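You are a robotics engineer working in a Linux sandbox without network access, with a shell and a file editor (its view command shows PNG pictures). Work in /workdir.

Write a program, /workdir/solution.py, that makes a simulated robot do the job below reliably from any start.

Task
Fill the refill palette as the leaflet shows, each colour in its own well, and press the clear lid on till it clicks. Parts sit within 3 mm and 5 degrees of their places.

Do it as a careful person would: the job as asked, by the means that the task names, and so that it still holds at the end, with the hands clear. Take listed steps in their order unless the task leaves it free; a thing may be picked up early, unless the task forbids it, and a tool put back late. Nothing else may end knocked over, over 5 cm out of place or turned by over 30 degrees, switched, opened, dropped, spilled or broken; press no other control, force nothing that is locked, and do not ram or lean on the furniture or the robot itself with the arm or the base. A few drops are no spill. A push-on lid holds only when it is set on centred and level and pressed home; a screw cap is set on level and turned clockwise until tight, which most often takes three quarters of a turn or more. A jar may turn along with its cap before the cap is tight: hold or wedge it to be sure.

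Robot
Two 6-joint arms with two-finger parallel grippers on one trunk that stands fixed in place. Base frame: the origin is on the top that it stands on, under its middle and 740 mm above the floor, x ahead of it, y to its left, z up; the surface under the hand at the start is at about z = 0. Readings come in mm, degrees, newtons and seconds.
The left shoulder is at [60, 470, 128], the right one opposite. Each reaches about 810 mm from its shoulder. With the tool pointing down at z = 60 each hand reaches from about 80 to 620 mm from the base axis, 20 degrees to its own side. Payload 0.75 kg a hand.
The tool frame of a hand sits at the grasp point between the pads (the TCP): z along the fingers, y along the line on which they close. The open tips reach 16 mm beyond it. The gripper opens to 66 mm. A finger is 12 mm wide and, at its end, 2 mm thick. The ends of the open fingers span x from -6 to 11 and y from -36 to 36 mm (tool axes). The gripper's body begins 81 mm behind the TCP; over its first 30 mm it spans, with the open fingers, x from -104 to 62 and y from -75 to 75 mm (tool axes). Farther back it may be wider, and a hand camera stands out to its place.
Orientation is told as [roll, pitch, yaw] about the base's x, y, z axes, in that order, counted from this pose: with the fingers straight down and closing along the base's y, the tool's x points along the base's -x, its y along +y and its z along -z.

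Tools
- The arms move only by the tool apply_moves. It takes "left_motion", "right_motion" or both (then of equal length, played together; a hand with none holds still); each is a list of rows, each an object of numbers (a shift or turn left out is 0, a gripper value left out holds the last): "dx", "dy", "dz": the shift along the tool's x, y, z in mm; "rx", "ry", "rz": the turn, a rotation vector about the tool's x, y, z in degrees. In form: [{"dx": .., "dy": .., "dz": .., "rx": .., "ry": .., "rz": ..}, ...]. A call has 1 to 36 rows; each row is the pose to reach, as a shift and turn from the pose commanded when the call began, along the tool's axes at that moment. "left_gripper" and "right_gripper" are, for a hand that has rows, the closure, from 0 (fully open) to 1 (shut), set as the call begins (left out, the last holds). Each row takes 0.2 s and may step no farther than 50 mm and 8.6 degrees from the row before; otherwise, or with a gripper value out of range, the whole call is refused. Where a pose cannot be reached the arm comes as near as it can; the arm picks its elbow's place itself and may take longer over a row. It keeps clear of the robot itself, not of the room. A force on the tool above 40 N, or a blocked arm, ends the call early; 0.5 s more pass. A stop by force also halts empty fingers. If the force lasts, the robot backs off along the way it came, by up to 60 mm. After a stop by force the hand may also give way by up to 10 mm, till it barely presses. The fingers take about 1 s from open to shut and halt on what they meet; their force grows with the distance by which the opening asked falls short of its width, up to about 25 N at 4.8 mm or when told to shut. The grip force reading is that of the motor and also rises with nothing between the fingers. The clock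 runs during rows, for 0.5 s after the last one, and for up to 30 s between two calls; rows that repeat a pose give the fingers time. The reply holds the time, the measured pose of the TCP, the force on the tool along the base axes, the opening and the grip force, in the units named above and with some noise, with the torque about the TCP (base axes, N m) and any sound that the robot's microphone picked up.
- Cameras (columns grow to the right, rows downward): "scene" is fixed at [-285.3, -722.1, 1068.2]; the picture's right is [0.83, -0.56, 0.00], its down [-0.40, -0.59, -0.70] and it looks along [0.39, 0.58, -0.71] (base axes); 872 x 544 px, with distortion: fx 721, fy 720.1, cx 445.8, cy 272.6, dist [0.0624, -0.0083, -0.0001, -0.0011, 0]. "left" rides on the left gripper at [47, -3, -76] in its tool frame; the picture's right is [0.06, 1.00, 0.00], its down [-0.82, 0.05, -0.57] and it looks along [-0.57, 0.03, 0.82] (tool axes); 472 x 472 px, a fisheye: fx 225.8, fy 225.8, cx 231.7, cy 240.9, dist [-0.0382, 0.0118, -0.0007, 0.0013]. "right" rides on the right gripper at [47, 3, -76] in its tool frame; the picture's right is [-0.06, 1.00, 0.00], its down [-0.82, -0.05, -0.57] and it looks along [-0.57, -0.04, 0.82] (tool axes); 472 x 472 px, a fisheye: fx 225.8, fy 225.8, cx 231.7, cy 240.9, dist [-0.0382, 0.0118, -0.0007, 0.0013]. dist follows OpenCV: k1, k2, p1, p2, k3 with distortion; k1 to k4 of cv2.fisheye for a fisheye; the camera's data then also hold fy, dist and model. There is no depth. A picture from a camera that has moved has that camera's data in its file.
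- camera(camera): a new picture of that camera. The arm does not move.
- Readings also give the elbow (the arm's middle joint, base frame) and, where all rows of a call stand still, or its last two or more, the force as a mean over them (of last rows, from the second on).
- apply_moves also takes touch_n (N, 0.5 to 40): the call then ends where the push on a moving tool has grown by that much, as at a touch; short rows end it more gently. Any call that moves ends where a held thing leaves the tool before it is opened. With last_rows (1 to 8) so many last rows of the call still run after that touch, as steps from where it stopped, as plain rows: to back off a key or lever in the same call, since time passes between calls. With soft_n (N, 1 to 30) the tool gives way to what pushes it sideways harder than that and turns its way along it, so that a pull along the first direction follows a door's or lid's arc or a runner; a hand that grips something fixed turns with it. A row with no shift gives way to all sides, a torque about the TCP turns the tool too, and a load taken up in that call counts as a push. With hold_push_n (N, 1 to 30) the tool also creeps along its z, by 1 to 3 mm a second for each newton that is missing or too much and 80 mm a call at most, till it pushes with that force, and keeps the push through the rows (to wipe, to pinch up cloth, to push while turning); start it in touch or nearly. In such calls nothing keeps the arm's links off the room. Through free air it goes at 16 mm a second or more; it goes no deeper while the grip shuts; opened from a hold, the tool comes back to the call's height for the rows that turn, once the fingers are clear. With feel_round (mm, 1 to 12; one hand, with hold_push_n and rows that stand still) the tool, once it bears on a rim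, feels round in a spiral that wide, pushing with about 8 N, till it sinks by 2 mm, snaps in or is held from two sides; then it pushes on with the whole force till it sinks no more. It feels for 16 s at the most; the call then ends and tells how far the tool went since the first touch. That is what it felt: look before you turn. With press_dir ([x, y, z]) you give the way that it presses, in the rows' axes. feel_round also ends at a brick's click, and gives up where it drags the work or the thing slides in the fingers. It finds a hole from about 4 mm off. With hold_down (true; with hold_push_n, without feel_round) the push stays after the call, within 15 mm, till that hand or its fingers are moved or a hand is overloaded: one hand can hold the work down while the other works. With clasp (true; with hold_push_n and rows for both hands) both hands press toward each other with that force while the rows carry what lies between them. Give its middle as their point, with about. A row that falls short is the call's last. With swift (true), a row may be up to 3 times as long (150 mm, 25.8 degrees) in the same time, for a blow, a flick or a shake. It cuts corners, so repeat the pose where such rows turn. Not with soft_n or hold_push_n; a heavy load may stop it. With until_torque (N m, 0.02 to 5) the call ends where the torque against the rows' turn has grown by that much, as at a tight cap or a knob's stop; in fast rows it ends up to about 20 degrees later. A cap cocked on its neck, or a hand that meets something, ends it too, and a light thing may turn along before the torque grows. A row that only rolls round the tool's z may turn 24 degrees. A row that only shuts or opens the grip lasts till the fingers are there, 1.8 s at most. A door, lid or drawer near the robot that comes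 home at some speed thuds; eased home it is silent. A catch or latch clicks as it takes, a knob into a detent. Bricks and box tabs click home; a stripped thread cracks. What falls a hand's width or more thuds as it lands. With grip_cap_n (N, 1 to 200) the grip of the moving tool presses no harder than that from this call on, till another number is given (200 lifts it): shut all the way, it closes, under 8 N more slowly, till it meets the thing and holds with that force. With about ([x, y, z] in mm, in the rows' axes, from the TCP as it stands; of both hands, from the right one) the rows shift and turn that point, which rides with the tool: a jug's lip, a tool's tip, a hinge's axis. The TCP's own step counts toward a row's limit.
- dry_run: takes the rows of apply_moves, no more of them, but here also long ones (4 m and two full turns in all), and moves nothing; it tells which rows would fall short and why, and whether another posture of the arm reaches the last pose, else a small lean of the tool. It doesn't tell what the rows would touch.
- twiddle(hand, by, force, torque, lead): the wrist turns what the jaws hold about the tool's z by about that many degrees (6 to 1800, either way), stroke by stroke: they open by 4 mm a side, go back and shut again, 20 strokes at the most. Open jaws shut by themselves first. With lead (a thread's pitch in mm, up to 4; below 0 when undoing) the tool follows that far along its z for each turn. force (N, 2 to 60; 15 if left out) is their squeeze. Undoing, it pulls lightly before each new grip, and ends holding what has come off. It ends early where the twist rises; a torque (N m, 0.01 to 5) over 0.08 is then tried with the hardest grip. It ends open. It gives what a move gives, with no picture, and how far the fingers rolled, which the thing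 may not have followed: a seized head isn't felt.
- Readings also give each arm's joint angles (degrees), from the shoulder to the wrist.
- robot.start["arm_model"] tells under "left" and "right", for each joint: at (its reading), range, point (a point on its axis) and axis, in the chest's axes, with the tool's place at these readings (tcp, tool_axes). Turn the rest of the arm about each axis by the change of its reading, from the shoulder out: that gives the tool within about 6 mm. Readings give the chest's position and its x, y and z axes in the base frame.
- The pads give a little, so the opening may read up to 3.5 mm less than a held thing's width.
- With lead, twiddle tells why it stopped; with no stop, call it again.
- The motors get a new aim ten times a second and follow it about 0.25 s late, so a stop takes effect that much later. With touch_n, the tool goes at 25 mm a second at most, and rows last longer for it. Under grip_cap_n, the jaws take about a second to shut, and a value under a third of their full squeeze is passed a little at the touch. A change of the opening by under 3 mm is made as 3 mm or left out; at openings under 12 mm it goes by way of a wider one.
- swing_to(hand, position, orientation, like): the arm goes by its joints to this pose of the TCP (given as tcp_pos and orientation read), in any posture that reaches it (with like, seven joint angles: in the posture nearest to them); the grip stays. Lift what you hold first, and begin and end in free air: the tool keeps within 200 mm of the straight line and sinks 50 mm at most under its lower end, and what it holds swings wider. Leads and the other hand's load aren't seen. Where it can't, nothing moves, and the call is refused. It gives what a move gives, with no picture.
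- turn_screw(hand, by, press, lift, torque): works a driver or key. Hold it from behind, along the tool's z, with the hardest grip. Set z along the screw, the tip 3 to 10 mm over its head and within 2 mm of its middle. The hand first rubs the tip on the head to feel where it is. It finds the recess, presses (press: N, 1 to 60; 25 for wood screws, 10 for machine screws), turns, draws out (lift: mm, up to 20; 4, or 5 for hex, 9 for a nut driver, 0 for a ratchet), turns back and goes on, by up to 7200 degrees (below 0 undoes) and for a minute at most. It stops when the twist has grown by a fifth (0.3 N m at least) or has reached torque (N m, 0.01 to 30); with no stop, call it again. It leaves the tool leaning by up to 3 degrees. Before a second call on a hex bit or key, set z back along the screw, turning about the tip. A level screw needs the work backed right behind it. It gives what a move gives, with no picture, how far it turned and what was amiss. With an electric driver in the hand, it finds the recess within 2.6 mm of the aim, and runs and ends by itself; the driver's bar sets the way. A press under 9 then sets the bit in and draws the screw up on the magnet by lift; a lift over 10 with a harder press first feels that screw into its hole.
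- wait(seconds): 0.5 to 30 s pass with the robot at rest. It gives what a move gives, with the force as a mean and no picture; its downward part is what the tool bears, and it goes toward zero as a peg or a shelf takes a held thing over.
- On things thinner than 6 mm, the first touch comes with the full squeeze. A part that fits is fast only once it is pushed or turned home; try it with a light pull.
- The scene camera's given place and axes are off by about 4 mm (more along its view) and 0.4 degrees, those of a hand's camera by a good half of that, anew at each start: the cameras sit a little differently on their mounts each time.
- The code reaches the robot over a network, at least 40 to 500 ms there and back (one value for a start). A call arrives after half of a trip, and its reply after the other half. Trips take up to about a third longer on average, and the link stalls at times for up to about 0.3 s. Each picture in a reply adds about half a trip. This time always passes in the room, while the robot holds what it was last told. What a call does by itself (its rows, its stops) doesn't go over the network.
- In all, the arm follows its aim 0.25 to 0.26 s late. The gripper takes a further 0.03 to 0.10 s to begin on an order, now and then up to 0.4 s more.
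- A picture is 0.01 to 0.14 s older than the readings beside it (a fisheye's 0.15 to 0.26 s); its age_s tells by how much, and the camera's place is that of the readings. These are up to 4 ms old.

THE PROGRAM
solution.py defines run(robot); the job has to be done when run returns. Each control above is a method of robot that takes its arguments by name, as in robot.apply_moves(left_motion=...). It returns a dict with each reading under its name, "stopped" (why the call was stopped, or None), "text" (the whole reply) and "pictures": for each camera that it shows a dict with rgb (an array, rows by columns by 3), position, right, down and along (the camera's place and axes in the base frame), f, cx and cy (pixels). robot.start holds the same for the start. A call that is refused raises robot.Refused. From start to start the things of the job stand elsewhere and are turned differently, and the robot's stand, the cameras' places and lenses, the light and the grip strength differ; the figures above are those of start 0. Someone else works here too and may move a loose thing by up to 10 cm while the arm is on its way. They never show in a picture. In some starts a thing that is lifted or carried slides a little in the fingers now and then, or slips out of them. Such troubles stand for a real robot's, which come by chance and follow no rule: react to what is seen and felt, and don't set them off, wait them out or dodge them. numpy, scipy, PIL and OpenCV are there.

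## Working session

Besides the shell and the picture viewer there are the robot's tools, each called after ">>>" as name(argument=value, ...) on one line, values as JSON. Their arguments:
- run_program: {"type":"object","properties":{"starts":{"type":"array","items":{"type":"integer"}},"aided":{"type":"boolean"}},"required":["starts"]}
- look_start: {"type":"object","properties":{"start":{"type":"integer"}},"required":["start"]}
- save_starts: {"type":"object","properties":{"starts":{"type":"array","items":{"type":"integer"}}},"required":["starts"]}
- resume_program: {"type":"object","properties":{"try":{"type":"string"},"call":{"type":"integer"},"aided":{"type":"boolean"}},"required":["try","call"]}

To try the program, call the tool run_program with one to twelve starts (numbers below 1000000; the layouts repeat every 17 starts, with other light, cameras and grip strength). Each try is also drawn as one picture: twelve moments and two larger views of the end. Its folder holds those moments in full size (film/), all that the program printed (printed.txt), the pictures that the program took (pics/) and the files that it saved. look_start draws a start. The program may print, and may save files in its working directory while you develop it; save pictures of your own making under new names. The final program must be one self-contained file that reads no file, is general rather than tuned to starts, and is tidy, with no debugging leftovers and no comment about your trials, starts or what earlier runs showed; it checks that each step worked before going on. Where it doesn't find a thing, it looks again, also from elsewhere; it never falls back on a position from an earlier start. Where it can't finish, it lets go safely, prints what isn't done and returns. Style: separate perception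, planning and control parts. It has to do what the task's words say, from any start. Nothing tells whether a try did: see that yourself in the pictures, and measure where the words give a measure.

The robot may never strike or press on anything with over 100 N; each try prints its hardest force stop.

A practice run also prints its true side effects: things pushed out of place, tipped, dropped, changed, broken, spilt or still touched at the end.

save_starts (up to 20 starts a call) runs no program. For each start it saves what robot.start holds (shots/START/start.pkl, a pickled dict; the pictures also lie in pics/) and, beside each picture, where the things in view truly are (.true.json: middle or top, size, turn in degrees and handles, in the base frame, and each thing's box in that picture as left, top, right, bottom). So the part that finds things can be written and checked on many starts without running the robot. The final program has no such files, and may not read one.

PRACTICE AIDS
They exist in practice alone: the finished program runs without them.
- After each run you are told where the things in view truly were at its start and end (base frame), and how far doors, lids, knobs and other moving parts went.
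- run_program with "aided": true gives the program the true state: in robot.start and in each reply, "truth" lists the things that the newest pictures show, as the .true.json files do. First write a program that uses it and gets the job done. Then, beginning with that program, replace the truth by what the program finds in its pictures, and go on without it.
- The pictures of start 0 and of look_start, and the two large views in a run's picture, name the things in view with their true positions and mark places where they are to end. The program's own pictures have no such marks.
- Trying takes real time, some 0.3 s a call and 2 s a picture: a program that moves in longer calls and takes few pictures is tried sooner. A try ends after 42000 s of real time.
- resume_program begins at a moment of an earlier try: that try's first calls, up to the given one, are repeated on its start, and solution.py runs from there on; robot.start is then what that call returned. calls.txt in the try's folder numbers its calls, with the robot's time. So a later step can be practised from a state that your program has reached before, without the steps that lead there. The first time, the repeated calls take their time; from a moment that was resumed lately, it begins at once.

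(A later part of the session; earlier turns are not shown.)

>>> run_program(starts=[7300,7301,7302,7303,7304,7305,7306,7307,7308,7309,7310,7311], aided=false)

```text
start 7300: the program ran to its end; ended at 466 s after 311 calls; force stops 0; side effects: none; picture: runs/045_start7300/film.png
truly, at the start (base frame, mm): refill palette middle [252.0, 48.0, 7.0], turned -109.0 degrees; cream eyeshadow refill middle [111.0, 329.0, 6.0], turned -127.0 degrees; gold eyeshadow refill middle [289.0, 214.0, 10.0], turned -89.0 degrees; brown eyeshadow refill middle [285.0, 358.0, 10.0], turned -89.0 degrees; teal eyeshadow refill middle [138.0, 224.0, 6.0], turned 41.0 degrees; purple eyeshadow refill middle [232.0, 357.0, 10.0], turned -89.0 degrees; black eyeshadow refill middle [287.0, 310.0, 10.0], turned -89.0 degrees; pink blusher refill middle [347.0, 247.0, 10.0], turned -85.0 degrees; orange blusher refill middle [345.0, 327.0, 10.0], turned -94.0 degrees; double-ended brush middle [208.0, -168.0, 10.0], turned -90.0 degrees; mini lip gloss middle [82.0, -193.0, 6.0], turned -166.0 degrees; clear palette lid middle [310.0, -210.0, 28.0], turned -90.0 degrees; lit mirror middle [475.0, -542.0, 105.0], turned -90.0 degrees; blue plug middle [350.0, -536.0, 5.0], turned -90.0 degrees; purple pyjama top middle [528.0, -353.0, 44.0], its own corners (two of the hem, then the upper outer ends) [[622.0, -345.0, 4.0], [518.0, -371.0, 2.0], [609.0, -224.0, 12.0], [597.0, -412.0, 1.0]], the middle of its top edge [418.0, -321.0, 4.0], 12% lying open; blue plug middle [349.0, -604.0, 5.0], turned -90.0 degrees
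truly, at the end (base frame, mm): refill palette middle [252.0, 49.0, 7.0], turned -109.0 degrees; cream eyeshadow refill middle [307.0, 99.0, 14.0], turned -16.0 degrees; gold eyeshadow refill middle [294.0, 61.0, 14.0], turned -98.0 degrees; brown eyeshadow refill middle [281.0, 23.0, 14.0], turned -158.0 degrees; teal eyeshadow refill middle [266.0, 113.0, 14.0], turned 133.0 degrees; purple eyeshadow refill middle [253.0, 75.0, 14.0], turned 42.0 degrees; black eyeshadow refill middle [240.0, 37.0, 14.0], turned 42.0 degrees; pink blusher refill middle [267.0, -18.0, 14.0], turned -19.0 degrees; orange blusher refill middle [226.0, -4.0, 14.0], turned -109.0 degrees; double-ended brush middle [220.0, 92.0, 16.0], turned -109.0 degrees; mini lip gloss middle [193.0, 14.0, 16.0], turned -109.0 degrees; clear palette lid middle [252.0, 49.0, 27.0], turned -109.0 degrees; blue plug middle [350.0, -536.0, 5.0], turned -90.0 degrees; lit mirror middle [475.0, -542.0, 105.0], turned -90.0 degrees; blue plug middle [349.0, -604.0, 5.0], turned -90.0 degrees; blue lead middle [246.0, -570.0, 2.0]
The palette is filled and its lid is on.

start 7301: the program ran to its end; ended at 498 s after 324 calls; force stops 0; side effects: none; picture: runs/045_start7301/film.png
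truly, at the start (base frame, mm): refill palette middle [287.0, 23.0, 7.0], turned -87.0 degrees; cream eyeshadow refill middle [99.0, 304.0, 6.0], turned 121.0 degrees; gold eyeshadow refill middle [283.0, 213.0, 10.0], turned -90.0 degrees; brown eyeshadow refill middle [283.0, 357.0, 10.0], turned -90.0 degrees; teal eyeshadow refill middle [87.0, 203.0, 6.0], turned 135.0 degrees; purple eyeshadow refill middle [229.0, 357.0, 10.0], turned -90.0 degrees; black eyeshadow refill middle [283.0, 309.0, 10.0], turned -90.0 degrees; pink blusher refill middle [342.0, 245.0, 10.0], turned -86.0 degrees; orange blusher refill middle [342.0, 325.0, 10.0], turned -95.0 degrees; double-ended brush middle [102.0, -183.0, 6.0], turned 116.0 degrees; mini lip gloss middle [182.0, -66.0, 6.0], turned -83.0 degrees; clear palette lid middle [315.0, -220.0, 28.0], turned -88.0 degrees; lit mirror middle [475.0, -542.0, 105.0], turned -90.0 degrees; blue plug middle [350.0, -536.0, 5.0], turned -90.0 degrees; blue eyeshadow refill middle [283.0, 261.0, 10.0], turned -90.0 degrees; refill tray middle [285.0, 285.0, 7.0], turned -90.0 degrees
truly, at the end (base frame, mm): refill palette middle [286.0, 25.0, 7.0], turned -87.0 degrees; cream eyeshadow refill middle [318.0, 91.0, 14.0], turned -106.0 degrees; gold eyeshadow refill middle [321.0, 51.0, 14.0], turned -98.0 degrees; brown eyeshadow refill middle [323.0, 12.0, 14.0], turned -158.0 degrees; teal eyeshadow refill middle [276.0, 89.0, 14.0], turned -152.0 degrees; purple eyeshadow refill middle [278.0, 49.0, 14.0], turned -19.0 degrees; black eyeshadow refill middle [280.0, 10.0, 14.0], turned 62.0 degrees; pink blusher refill middle [325.0, -32.0, 14.0], turned -87.0 degrees; orange blusher refill middle [282.0, -34.0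, 14.0], turned -87.0 degrees; double-ended brush middle [241.0, 52.0, 16.0], turned -87.0 degrees; mini lip gloss middle [244.0, -30.0, 16.0], turned 93.0 degrees; clear palette lid middle [286.0, 25.0, 27.0], turned -87.0 degrees; blue plug middle [350.0, -536.0, 5.0], turned -90.0 degrees; lit mirror middle [475.0, -542.0, 105.0], turned -90.0 degrees; blue plug middle [349.0, -604.0, 5.0], turned -90.0 degrees; blue lead middle [246.0, -570.0, 2.0]
The palette is filled and its lid is on.

start 7302: the program ran to its end; ended at 546 s after 328 calls; force stops 0; side effects: none; picture: runs/045_start7302/film.png
truly, at the start (base frame, mm): refill palette middle [321.0, 46.0, 7.0], turned -94.0 degrees; cream eyeshadow refill middle [106.0, 184.0, 6.0], turned -63.0 degrees; gold eyeshadow refill middle [287.0, 211.0, 10.0], turned -93.0 degrees; brown eyeshadow refill middle [296.0, 355.0, 10.0], turned -93.0 degrees; teal eyeshadow refill middle [133.0, 270.0, 6.0], turned 167.0 degrees; purple eyeshadow refill middle [242.0, 358.0, 10.0], turned -93.0 degrees; black eyeshadow refill middle [293.0, 307.0, 10.0], turned -93.0 degrees; pink blusher refill middle [348.0, 240.0, 10.0], turned -89.0 degrees; orange blusher refill middle [353.0, 320.0, 10.0], turned -98.0 degrees; double-ended brush middle [102.0, -152.0, 6.0], turned 143.0 degrees; mini lip gloss middle [208.0, -268.0, 10.0], turned -85.0 degrees; clear palette lid middle [310.0, -210.0, 28.0], turned -90.0 degrees; refill tray middle [293.0, 283.0, 7.0], turned -93.0 degrees; blue eyeshadow refill middle [290.0, 259.0, 10.0], turned -93.0 degrees; palette leaflet middle [515.0, 60.0, 133.0], turned -90.0 degrees; green eyeshadow refill middle [239.0, 310.0, 10.0], turned -93.0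 degrees
truly, at the end (base frame, mm): refill palette middle [321.0, 47.0, 7.0], turned -94.0 degrees; cream eyeshadow refill middle [361.0, 110.0, 14.0], turned 64.0 degrees; gold eyeshadow refill middle [359.0, 69.0, 14.0], turned -87.0 degrees; brown eyeshadow refill middle [356.0, 30.0, 14.0], turned -167.0 degrees; teal eyeshadow refill middle [319.0, 112.0, 14.0], turned -47.0 degrees; purple eyeshadow refill middle [315.0, 73.0, 14.0], turned -7.0 degrees; black eyeshadow refill middle [313.0, 33.0, 14.0], turned 54.0 degrees; pink blusher refill middle [353.0, -14.0, 14.0], turned -94.0 degrees; orange blusher refill middle [310.0, -11.0, 14.0], turned -94.0 degrees; double-ended brush middle [280.0, 81.0, 16.0], turned -94.0 degrees; mini lip gloss middle [274.0, -2.0, 16.0], turned -94.0 degrees; clear palette lid middle [321.0, 47.0, 27.0], turned -94.0 degrees; blue plug middle [351.0, -536.0, 5.0], turned -90.0 degrees; lit mirror middle [475.0, -542.0, 105.0], turned -90.0 degrees; blue lead middle [246.0, -570.0, 2.0]; blue plug middle [349.0, -604.0, 5.0], turned -90.0 degrees
The palette is filled and its lid is on.

start 7303: the program ran to its end; ended at 524 s after 314 calls; force stops 0; side effects: none; picture: runs/045_start7303/film.png
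truly, at the start (base frame, mm): refill palette middle [246.0, 46.0, 7.0], turned -33.0 degrees; cream eyeshadow refill middle [80.0, 254.0, 6.0], turned -121.0 degrees; gold eyeshadow refill middle [283.0, 213.0, 10.0], turned -90.0 degrees; brown eyeshadow refill middle [283.0, 357.0, 10.0], turned -90.0 degrees; teal eyeshadow refill middle [86.0, 205.0, 6.0], turned 96.0 degrees; purple eyeshadow refill middle [229.0, 357.0, 10.0], turned -90.0 degrees; black eyeshadow refill middle [283.0, 309.0, 10.0], turned -90.0 degrees; pink blusher refill middle [342.0, 245.0, 10.0], turned -86.0 degrees; orange blusher refill middle [342.0, 325.0, 10.0], turned -95.0 degrees; double-ended brush middle [65.0, -97.0, 6.0], turned -55.0 degrees; mini lip gloss middle [218.0, -262.0, 10.0], turned -84.0 degrees; clear palette lid middle [320.0, -202.0, 28.0], turned -89.0 degrees; palette leaflet middle [515.0, 60.0, 133.0], turned -90.0 degrees; lid tray middle [290.0, -203.0, 13.0], turned -89.0 degrees; blue eyeshadow refill middle [283.0, 261.0, 10.0], turned -90.0 degrees; refill tray middle [285.0, 285.0, 7.0], turned -90.0 degrees
truly, at the end (base frame, mm): refill palette middle [245.0, 47.0, 7.0], turned -33.0 degrees; cream eyeshadow refill middle [209.0, 113.0, 14.0], turned 107.0 degrees; gold eyeshadow refill middle [243.0, 91.0, 14.0], turned 177.0 degrees; brown eyeshadow refill middle [277.0, 69.0, 14.0], turned -102.0 degrees; teal eyeshadow refill middle [186.0, 77.0, 14.0], turned -157.0 degrees; purple eyeshadow refill middle [220.0, 55.0, 14.0], turned 55.0 degrees; black eyeshadow refill middle [253.0, 34.0, 14.0], turned 13.0 degrees; pink blusher refill middle [314.0, 46.0, 14.0], turned -32.0 degrees; orange blusher refill middle [290.0, 10.0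, 14.0], turned -33.0 degrees; double-ended brush middle [195.0, 27.0, 16.0], turned 148.0 degrees; mini lip gloss middle [265.0, -18.0, 16.0], turned 147.0 degrees; clear palette lid middle [245.0, 47.0, 27.0], turned -33.0 degrees; blue plug middle [351.0, -536.0, 5.0], turned -90.0 degrees; lit mirror middle [475.0, -542.0, 105.0], turned -90.0 degrees; blue lead middle [246.0, -570.0, 2.0]; blue plug middle [349.0, -604.0, 5.0], turned -90.0 degrees
The palette is filled and its lid is on.

start 7304: the program ran to its end; ended at 472 s after 323 calls; force stops 0; side effects: none; picture: runs/045_start7304/film.png
truly, at the start (base frame, mm): refill palette middle [279.0, 51.0, 7.0], turned 78.0 degrees; cream eyeshadow refill middle [63.0, 256.0, 6.0], turned -71.0 degrees; gold eyeshadow refill middle [283.0, 213.0, 10.0], turned -90.0 degrees; brown eyeshadow refill middle [283.0, 357.0, 10.0], turned -90.0 degrees; teal eyeshadow refill middle [107.0, 145.0, 6.0], turned 14.0 degrees; purple eyeshadow refill middle [229.0, 357.0, 10.0], turned -90.0 degrees; black eyeshadow refill middle [283.0, 309.0, 10.0], turned -90.0 degrees; pink blusher refill middle [342.0, 245.0, 10.0], turned -86.0 degrees; orange blusher refill middle [342.0, 325.0, 10.0], turned -95.0 degrees; double-ended brush middle [105.0, -86.0, 6.0], turned 79.0 degrees; mini lip gloss middle [110.0, -204.0, 6.0], turned 104.0 degrees; clear palette lid middle [310.0, -210.0, 28.0], turned -90.0 degrees; lit mirror middle [475.0, -542.0, 105.0], turned -90.0 degrees; blue plug middle [350.0, -536.0, 5.0], turned -90.0 degrees; purple pyjama top middle [528.0, -353.0, 44.0], its own corners (two of the hem, then the upper outer ends) [[622.0, -345.0, 4.0], [518.0, -371.0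, 2.0], [609.0, -224.0, 12.0], [597.0, -412.0, 1.0]], the middle of its top edge [418.0, -321.0, 4.0], 12% lying open; blue plug middle [349.0, -604.0, 5.0], turned -90.0 degrees
truly, at the end (base frame, mm): refill palette middle [279.0, 52.0, 7.0], turned 78.0 degrees; cream eyeshadow refill middle [230.0, -4.0, 14.0], turned -114.0 degrees; gold eyeshadow refill middle [239.0, 35.0, 14.0], turned -113.0 degrees; brown eyeshadow refill middle [247.0, 74.0, 14.0], turned -154.0 degrees; teal eyeshadow refill middle [272.0, -14.0, 14.0], turned 112.0 degrees; purple eyeshadow refill middle [281.0, 26.0, 14.0], turned -109.0 degrees; black eyeshadow refill middle [290.0, 65.0, 14.0], turned 28.0 degrees; pink blusher refill middle [256.0, 117.0, 14.0], turned -102.0 degrees; orange blusher refill middle [299.0, 107.0, 14.0], turned -102.0 degrees; double-ended brush middle [316.0, 11.0, 16.0], turned -102.0 degrees; mini lip gloss middle [333.0, 93.0, 16.0], turned 78.0 degrees; clear palette lid middle [279.0, 52.0, 27.0], turned -102.0 degrees; blue plug middle [350.0, -536.0, 5.0], turned -90.0 degrees; lit mirror middle [475.0, -542.0, 105.0], turned -90.0 degrees; blue plug middle [349.0, -604.0, 5.0], turned -90.0 degrees; blue lead middle [246.0, -570.0, 2.0]
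The palette is filled and its lid is on.

start 7305: the program ran to its end; ended at 462 s after 304 calls; force stops 0; side effects: none; picture: runs/045_start7305/film.png
truly, at the start (base frame, mm): refill palette middle [260.0, 46.0, 7.0], turned 83.0 degrees; cream eyeshadow refill middle [123.0, 187.0, 6.0], turned 125.0 degrees; gold eyeshadow refill middle [286.0, 209.0, 10.0], turned -92.0 degrees; brown eyeshadow refill middle [290.0, 353.0, 10.0], turned -92.0 degrees; teal eyeshadow refill middle [62.0, 213.0, 6.0], turned 130.0 degrees; purple eyeshadow refill middle [237.0, 355.0, 10.0], turned -92.0 degrees; black eyeshadow refill middle [289.0, 305.0, 10.0], turned -92.0 degrees; pink blusher refill middle [346.0, 239.0, 10.0], turned -88.0 degrees; orange blusher refill middle [348.0, 319.0, 10.0], turned -97.0 degrees; double-ended brush middle [116.0, -128.0, 6.0], turned 176.0 degrees; mini lip gloss middle [108.0, -193.0, 6.0], turned -107.0 degrees; clear palette lid middle [310.0, -210.0, 28.0], turned -90.0 degrees; lit mirror middle [475.0, -542.0, 105.0], turned -90.0 degrees; blue plug middle [350.0, -536.0, 5.0], turned -90.0 degrees; purple pyjama top middle [528.0, -353.0, 44.0], its own corners (two of the hem, then the upper outer ends) [[622.0, -345.0, 4.0], [518.0, -371.0, 2.0], [609.0, -224.0, 12.0], [597.0, -412.0, 1.0]], the middle of its top edge [418.0, -321.0, 4.0], 12% lying open; blue plug middle [349.0, -604.0, 5.0], turned -90.0 degrees
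truly, at the end (base frame, mm): refill palette middle [203.0, 66.0, 7.0], turned 77.0 degrees; cream eyeshadow refill middle [154.0, 10.0, 14.0], turned 103.0 degrees; gold eyeshadow refill middle [163.0, 49.0, 14.0], turned -115.0 degrees; brown eyeshadow refill middle [171.0, 89.0, 14.0], turned -154.0 degrees; teal eyeshadow refill middle [196.0, 1.0, 14.0], turned -132.0 degrees; purple eyeshadow refill middle [204.0, 40.0, 14.0], turned -95.0 degrees; black eyeshadow refill middle [213.0, 79.0, 14.0], turned 67.0 degrees; pink blusher refill middle [181.0, 131.0, 14.0], turned -103.0 degrees; orange blusher refill middle [223.0, 121.0, 14.0], turned -102.0 degrees; double-ended brush middle [240.0, 26.0, 16.0], turned -102.0 degrees; mini lip gloss middle [257.0, 107.0, 16.0], turned -102.0 degrees; clear palette lid middle [203.0, 66.0, 27.0], turned -103.0 degrees; blue plug middle [350.0, -536.0, 5.0], turned -90.0 degrees; lit mirror middle [475.0, -542.0, 105.0], turned -90.0 degrees; blue lead middle [246.0, -570.0, 2.0]; blue plug middle [349.0, -604.0, 5.0], turned -90.0 degrees
The palette is filled and its lid is on.

start 7306: the program ran to its end; ended at 594 s after 369 calls; force stops 0; side effects: none; picture: runs/045_start7306/film.png
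truly, at the start (base frame, mm): refill palette middle [242.0, 88.0, 7.0], turned 174.0 degrees; cream eyeshadow refill middle [231.0, 260.0, 10.0], turned 104.0 degrees; gold eyeshadow refill middle [283.0, 263.0, 10.0], turned -90.0 degrees; brown eyeshadow refill middle [283.0, 407.0, 10.0], turned -90.0 degrees; teal eyeshadow refill middle [122.0, 305.0, 6.0], turned -87.0 degrees; purple eyeshadow refill middle [229.0, 407.0, 10.0], turned -90.0 degrees; black eyeshadow refill middle [283.0, 359.0, 10.0], turned -90.0 degrees; pink blusher refill middle [342.0, 295.0, 10.0], turned -86.0 degrees; orange blusher refill middle [342.0, 375.0, 10.0], turned -95.0 degrees; double-ended brush middle [221.0, -141.0, 10.0], turned 94.0 degrees; mini lip gloss middle [122.0, -107.0, 6.0], turned -93.0 degrees; clear palette lid middle [310.0, -160.0, 28.0], turned -90.0 degrees; lit mirror middle [475.0, -492.0, 105.0], turned -90.0 degrees; blue plug middle [350.0, -486.0, 5.0], turned -90.0 degrees; blue plug middle [349.0, -554.0, 5.0], turned -90.0 degrees; nail drill middle [475.0, -598.0, 94.0], turned -90.0 degrees
truly, at the end (base frame, mm): refill palette middle [241.0, 87.0, 7.0], turned 174.0 degrees; cream eyeshadow refill middle [302.0, 46.0, 14.0], turned 138.0 degrees; gold eyeshadow refill middle [263.0, 50.0, 14.0], turned -96.0 degrees; brown eyeshadow refill middle [223.0, 53.0, 14.0], turned -153.0 degrees; teal eyeshadow refill middle [307.0, 88.0, 14.0], turned -12.0 degrees; purple eyeshadow refill middle [267.0, 92.0, 14.0], turned -75.0 degrees; black eyeshadow refill middle [227.0, 96.0, 14.0], turned 84.0 degrees; pink blusher refill middle [179.0, 58.0, 14.0], turned -96.0 degrees; orange blusher refill middle [183.0, 100.0, 14.0], turned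 -95.0 degrees; double-ended brush middle [276.0, 129.0, 16.0], turned 174.0 degrees; mini lip gloss middle [194.0, 137.0, 16.0], turned 174.0 degrees; clear palette lid middle [241.0, 87.0, 27.0], turned -6.0 degrees; blue plug middle [350.0, -486.0, 5.0], turned -90.0 degrees; lit mirror middle [475.0, -492.0, 105.0], turned -90.0 degrees; blue plug middle [349.0, -554.0, 5.0], turned -90.0 degrees; blue lead middle [246.0, -520.0, 2.0]
The palette is filled and its lid is on.

start 7307: the program ran to its end; ended at 606 s after 323 calls; force stops 0; side effects: none; picture: runs/045_start7307/film.png
truly, at the start (base frame, mm): refill palette middle [292.0, 27.0, 7.0], turned -92.0 degrees; cream eyeshadow refill middle [84.0, 281.0, 6.0], turned -135.0 degrees; gold eyeshadow refill middle [283.0, 213.0, 10.0], turned -90.0 degrees; brown eyeshadow refill middle [283.0, 357.0, 10.0], turned -90.0 degrees; teal eyeshadow refill middle [131.0, 229.0, 6.0], turned 124.0 degrees; purple eyeshadow refill middle [229.0, 357.0, 10.0], turned -90.0 degrees; black eyeshadow refill middle [283.0, 309.0, 10.0], turned -90.0 degrees; pink blusher refill middle [342.0, 245.0, 10.0], turned -86.0 degrees; orange blusher refill middle [342.0, 325.0, 10.0], turned -95.0 degrees; double-ended brush middle [214.0, -226.0, 10.0], turned -104.0 degrees; mini lip gloss middle [67.0, -115.0, 6.0], turned -94.0 degrees; clear palette lid middle [318.0, -209.0, 28.0], turned -88.0 degrees; palette leaflet middle [515.0, 60.0, 133.0], turned -90.0 degrees; blue eyeshadow refill middle [283.0, 261.0, 10.0], turned -90.0 degrees; refill tray middle [285.0, 285.0, 7.0], turned -90.0 degrees; green eyeshadow refill middle [229.0, 309.0, 10.0], turned -90.0 degrees
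truly, at the end (base frame, mm): refill palette middle [292.0, 27.0, 7.0], turned -92.0 degrees; cream eyeshadow refill middle [330.0, 90.0, 14.0], turned -8.0 degrees; gold eyeshadow refill middle [329.0, 51.0, 14.0], turned -86.0 degrees; brown eyeshadow refill middle [327.0, 11.0, 14.0], turned -142.0 degrees; teal eyeshadow refill middle [287.0, 92.0, 14.0], turned -128.0 degrees; purple eyeshadow refill middle [286.0, 52.0, 14.0], turned -2.0 degrees; black eyeshadow refill middle [284.0, 13.0, 14.0], turned 58.0 degrees; pink blusher refill middle [326.0, -33.0, 14.0], turned -2.0 degrees; orange blusher refill middle [283.0, -31.0, 14.0], turned -92.0 degrees; double-ended brush middle [249.0, 60.0, 16.0], turned -93.0 degrees; mini lip gloss middle [246.0, -24.0, 16.0], turned 88.0 degrees; clear palette lid middle [292.0, 27.0, 27.0], turned -92.0 degrees; blue plug middle [350.0, -536.0, 5.0], turned -90.0 degrees; lit mirror middle [475.0, -542.0, 105.0], turned -90.0 degrees; blue plug middle [349.0, -604.0, 5.0], turned -90.0 degrees; blue lead middle [246.0, -570.0, 2.0]
The palette is filled and its lid is on.

start 7308: the program ran to its end; ended at 510 s after 329 calls; force stops 0; side effects: none; picture: runs/045_start7308/film.png
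truly, at the start (base frame, mm): refill palette middle [248.0, 39.0, 7.0], turned -78.0 degrees; cream eyeshadow refill middle [80.0, 260.0, 6.0], turned 146.0 degrees; gold eyeshadow refill middle [283.0, 213.0, 10.0], turned -90.0 degrees; brown eyeshadow refill middle [283.0, 357.0, 10.0], turned -90.0 degrees; teal eyeshadow refill middle [63.0, 164.0, 6.0], turned -152.0 degrees; purple eyeshadow refill middle [229.0, 357.0, 10.0], turned -90.0 degrees; black eyeshadow refill middle [283.0, 309.0, 10.0], turned -90.0 degrees; pink blusher refill middle [342.0, 245.0, 10.0], turned -86.0 degrees; orange blusher refill middle [342.0, 325.0, 10.0], turned -95.0 degrees; double-ended brush middle [66.0, -214.0, 6.0], turned 44.0 degrees; mini lip gloss middle [212.0, -275.0, 10.0], turned -85.0 degrees; clear palette lid middle [314.0, -216.0, 28.0], turned -90.0 degrees; palette leaflet middle [515.0, 54.0, 133.0], turned -89.0 degrees; lid tray middle [284.0, -216.0, 13.0], turned -90.0 degrees; refill tray middle [285.0, 285.0, 7.0], turned -90.0 degrees; blue eyeshadow refill middle [283.0, 261.0, 10.0], turned -90.0 degrees
truly, at the end (base frame, mm): refill palette middle [248.0, 39.0, 7.0], turned -78.0 degrees; cream eyeshadow refill middle [270.0, 110.0, 14.0], turned -73.0 degrees; gold eyeshadow refill middle [278.0, 71.0, 14.0], turned -89.0 degrees; brown eyeshadow refill middle [286.0, 32.0, 14.0], turned -149.0 degrees; teal eyeshadow refill middle [228.0, 101.0, 14.0], turned -71.0 degrees; purple eyeshadow refill middle [237.0, 62.0, 14.0], turned -9.0 degrees; black eyeshadow refill middle [244.0, 23.0, 14.0], turned 73.0 degrees; pink blusher refill middle [296.0, -12.0, 14.0], turned -78.0 degrees; orange blusher refill middle [253.0, -20.0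, 14.0], turned -78.0 degrees; double-ended brush middle [199.0, 58.0, 16.0], turned 102.0 degrees; mini lip gloss middle [216.0, -22.0, 16.0], turned 102.0 degrees; clear palette lid middle [248.0, 39.0, 27.0], turned -78.0 degrees; blue plug middle [350.0, -536.0, 5.0], turned -90.0 degrees; lit mirror middle [475.0, -542.0, 105.0], turned -90.0 degrees; blue plug middle [349.0, -604.0, 5.0], turned -90.0 degrees; blue lead middle [246.0, -570.0, 2.0]
The palette is filled and its lid is on.

start 7309: the program ran to its end; ended at 633 s after 346 calls; force stops 0; side effects: none; picture: runs/045_start7309/film.png
truly, at the start (base frame, mm): refill palette middle [278.0, 50.0, 7.0], turned -96.0 degrees; cream eyeshadow refill middle [66.0, 234.0, 6.0], turned -24.0 degrees; gold eyeshadow refill middle [283.0, 213.0, 10.0], turned -90.0 degrees; brown eyeshadow refill middle [283.0, 357.0, 10.0], turned -90.0 degrees; teal eyeshadow refill middle [141.0, 176.0, 6.0], turned -32.0 degrees; purple eyeshadow refill middle [229.0, 357.0, 10.0], turned -90.0 degrees; black eyeshadow refill middle [283.0, 309.0, 10.0], turned -90.0 degrees; pink blusher refill middle [342.0, 245.0, 10.0], turned -86.0 degrees; orange blusher refill middle [342.0, 325.0, 10.0], turned -95.0 degrees; double-ended brush middle [208.0, -168.0, 10.0], turned -90.0 degrees; mini lip gloss middle [94.0, -76.0, 6.0], turned -96.0 degrees; clear palette lid middle [310.0, -210.0, 28.0], turned -90.0 degrees; palette leaflet middle [511.0, 46.0, 133.0], turned -90.0 degrees; lid tray middle [280.0, -210.0, 13.0], turned -90.0 degrees; blue eyeshadow refill middle [283.0, 261.0, 10.0], turned -90.0 degrees; green eyeshadow refill middle [229.0, 309.0, 10.0], turned -90.0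 degrees
truly, at the end (base frame, mm): refill palette middle [278.0, 51.0, 7.0], turned -96.0 degrees; cream eyeshadow refill middle [320.0, 112.0, 14.0], turned 102.0 degrees; gold eyeshadow refill middle [316.0, 72.0, 14.0], turned -86.0 degrees; brown eyeshadow refill middle [312.0, 33.0, 14.0], turned -145.0 degrees; teal eyeshadow refill middle [277.0, 117.0, 14.0], turned 70.0 degrees; purple eyeshadow refill middle [273.0, 77.0, 14.0], turned -6.0 degrees; black eyeshadow refill middle [269.0, 37.0, 14.0], turned 54.0 degrees; pink blusher refill middle [307.0, -11.0, 14.0], turned -6.0 degrees; orange blusher refill middle [264.0, -6.0, 14.0], turned -96.0 degrees; double-ended brush middle [237.0, 86.0, 16.0], turned -95.0 degrees; mini lip gloss middle [229.0, 4.0, 16.0], turned 84.0 degrees; clear palette lid middle [278.0, 51.0, 27.0], turned -96.0 degrees; blue plug middle [351.0, -536.0, 5.0], turned -90.0 degrees; lit mirror middle [475.0, -542.0, 105.0], turned -90.0 degrees; blue lead middle [246.0, -570.0, 2.0]; blue plug middle [349.0, -604.0, 5.0], turned -90.0 degrees
The palette is filled and its lid is on.

start 7310: the program ran to its end; ended at 535 s after 325 calls; force stops 0; side effects: none; picture: runs/045_start7310/film.png
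truly, at the start (base frame, mm): refill palette middle [299.0, -2.0, 7.0], turned -6.0 degrees; cream eyeshadow refill middle [134.0, 176.0, 6.0], turned 171.0 degrees; gold eyeshadow refill middle [283.0, 213.0, 10.0], turned -90.0 degrees; brown eyeshadow refill middle [283.0, 357.0, 10.0], turned -90.0 degrees; teal eyeshadow refill middle [117.0, 225.0, 6.0], turned 18.0 degrees; purple eyeshadow refill middle [229.0, 357.0, 10.0], turned -90.0 degrees; black eyeshadow refill middle [283.0, 309.0, 10.0], turned -90.0 degrees; pink blusher refill middle [342.0, 245.0, 10.0], turned -86.0 degrees; orange blusher refill middle [342.0, 325.0, 10.0], turned -95.0 degrees; double-ended brush middle [93.0, -104.0, 6.0], turned 38.0 degrees; mini lip gloss middle [214.0, -268.0, 10.0], turned -84.0 degrees; clear palette lid middle [314.0, -208.0, 28.0], turned -89.0 degrees; lit mirror middle [475.0, -542.0, 105.0], turned -90.0 degrees; blue plug middle [350.0, -536.0, 5.0], turned -90.0 degrees; purple pyjama top middle [528.0, -353.0, 44.0], its own corners (two of the hem, then the upper outer ends) [[622.0, -345.0, 4.0], [518.0, -371.0, 2.0], [609.0, -224.0, 12.0], [597.0, -412.0, 1.0]], the middle of its top edge [418.0, -321.0, 4.0], 12% lying open; blue plug middle [349.0, -604.0, 5.0], turned -90.0 degrees
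truly, at the end (base frame, mm): refill palette middle [298.0, -1.0, 7.0], turned -7.0 degrees; cream eyeshadow refill middle [238.0, 42.0, 14.0], turned 25.0 degrees; gold eyeshadow refill middle [278.0, 37.0, 14.0], turned -36.0 degrees; brown eyeshadow refill middle [317.0, 33.0, 14.0], turned -116.0 degrees; teal eyeshadow refill middle [233.0, 0.0, 14.0], turned 131.0 degrees; purple eyeshadow refill middle [273.0, -6.0, 14.0], turned -177.0 degrees; black eyeshadow refill middle [312.0, -10.0, 14.0], turned 59.0 degrees; pink blusher refill middle [362.0, 27.0, 14.0], turned 83.0 degrees; orange blusher refill middle [356.0, -14.0, 14.0], turned -97.0 degrees; double-ended brush middle [262.0, -41.0, 16.0], turned 173.0 degrees; mini lip gloss middle [345.0, -51.0, 16.0], turned -7.0 degrees; clear palette lid middle [298.0, -1.0, 27.0], turned -7.0 degrees; blue plug middle [350.0, -536.0, 5.0], turned -90.0 degrees; lit mirror middle [475.0, -542.0, 105.0], turned -90.0 degrees; blue lead middle [246.0, -570.0, 2.0]; blue plug middle [349.0, -604.0, 5.0], turned -90.0 degrees
The palette is filled and its lid is on.

start 7311: the program ran to its end; ended at 637 s after 375 calls; force stops 0; side effects: none; picture: runs/045_start7311/film.png
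truly, at the start (base frame, mm): refill palette middle [252.0, 33.0, 7.0], turned -76.0 degrees; cream eyeshadow refill middle [66.0, 191.0, 6.0], turned 16.0 degrees; gold eyeshadow refill middle [283.0, 217.0, 10.0], turned -94.0 degrees; brown eyeshadow refill middle [292.0, 361.0, 10.0], turned -94.0 degrees; teal eyeshadow refill middle [83.0, 315.0, 6.0], turned -10.0 degrees; purple eyeshadow refill middle [239.0, 364.0, 10.0], turned -94.0 degrees; black eyeshadow refill middle [289.0, 313.0, 10.0], turned -94.0 degrees; pink blusher refill middle [344.0, 245.0, 10.0], turned -90.0 degrees; orange blusher refill middle [349.0, 325.0, 10.0], turned -99.0 degrees; double-ended brush middle [121.0, -162.0, 6.0], turned 6.0 degrees; mini lip gloss middle [208.0, -226.0, 10.0], turned -3.0 degrees; clear palette lid middle [310.0, -210.0, 28.0], turned -90.0 degrees; palette leaflet middle [520.0, 62.0, 133.0], turned -88.0 degrees; lid tray middle [280.0, -210.0, 13.0], turned -90.0 degrees; blue eyeshadow refill middle [286.0, 265.0, 10.0], turned -94.0 degrees; refill tray middle [290.0, 289.0, 7.0], turned -94.0 degrees
truly, at the end (base frame, mm): refill palette middle [251.0, 35.0, 7.0], turned -75.0 degrees; cream eyeshadow refill middle [269.0, 107.0, 14.0], turned 161.0 degrees; gold eyeshadow refill middle [279.0, 68.0, 14.0], turned -89.0 degrees; brown eyeshadow refill middle [289.0, 29.0, 14.0], turned -149.0 degrees; teal eyeshadow refill middle [228.0, 95.0, 14.0], turned -145.0 degrees; purple eyeshadow refill middle [238.0, 57.0, 14.0], turned -9.0 degrees; black eyeshadow refill middle [248.0, 18.0, 14.0], turned 113.0 degrees; pink blusher refill middle [300.0, -13.0, 14.0], turned -75.0 degrees; orange blusher refill middle [259.0, -25.0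, 14.0], turned -75.0 degrees; double-ended brush middle [201.0, 52.0, 16.0], turned 105.0 degrees; mini lip gloss middle [221.0, -27.0, 16.0], turned 105.0 degrees; clear palette lid middle [251.0, 35.0, 27.0], turned -75.0 degrees; blue plug middle [351.0, -536.0, 5.0], turned -90.0 degrees; lit mirror middle [475.0, -542.0, 105.0], turned -90.0 degrees; blue plug middle [349.0, -604.0, 5.0], turned -90.0 degrees; blue lead middle [246.0, -570.0, 2.0]
The palette is filled and its lid is on.
```

View /workdir/runs/045_start7305/film.png

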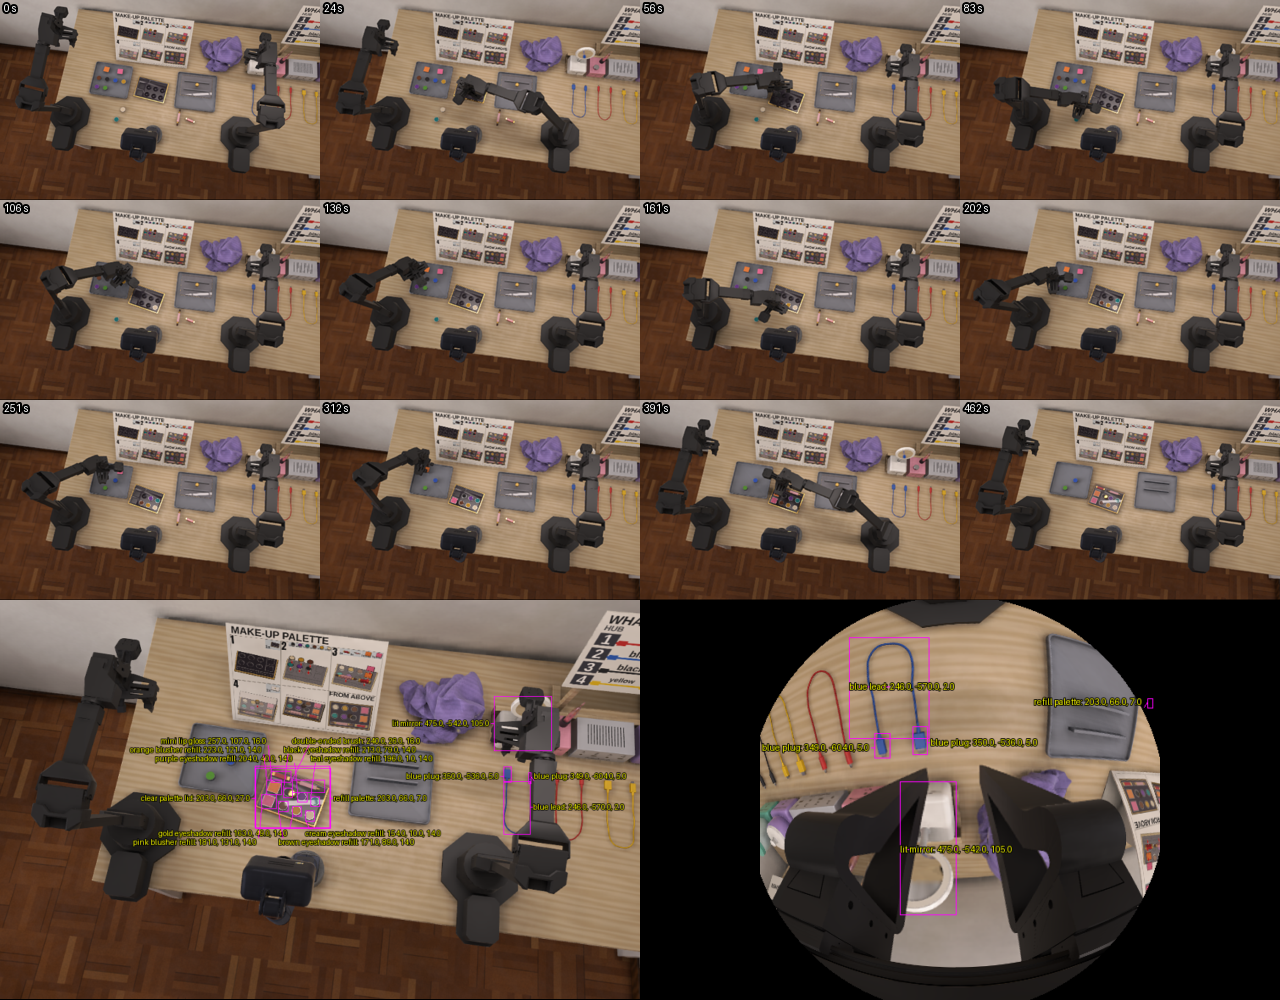

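```bash
cd /workdir && md5sum solution.py && cmp solution.py tmp/final_045.py && echo same; ls runs/045_start7305
```

```text
d6edbf17f1ec8cbf0b1a2535b479be2e  solution.py
same
calls.txt
film
film.png
pics
printed.txt
solution.py
```

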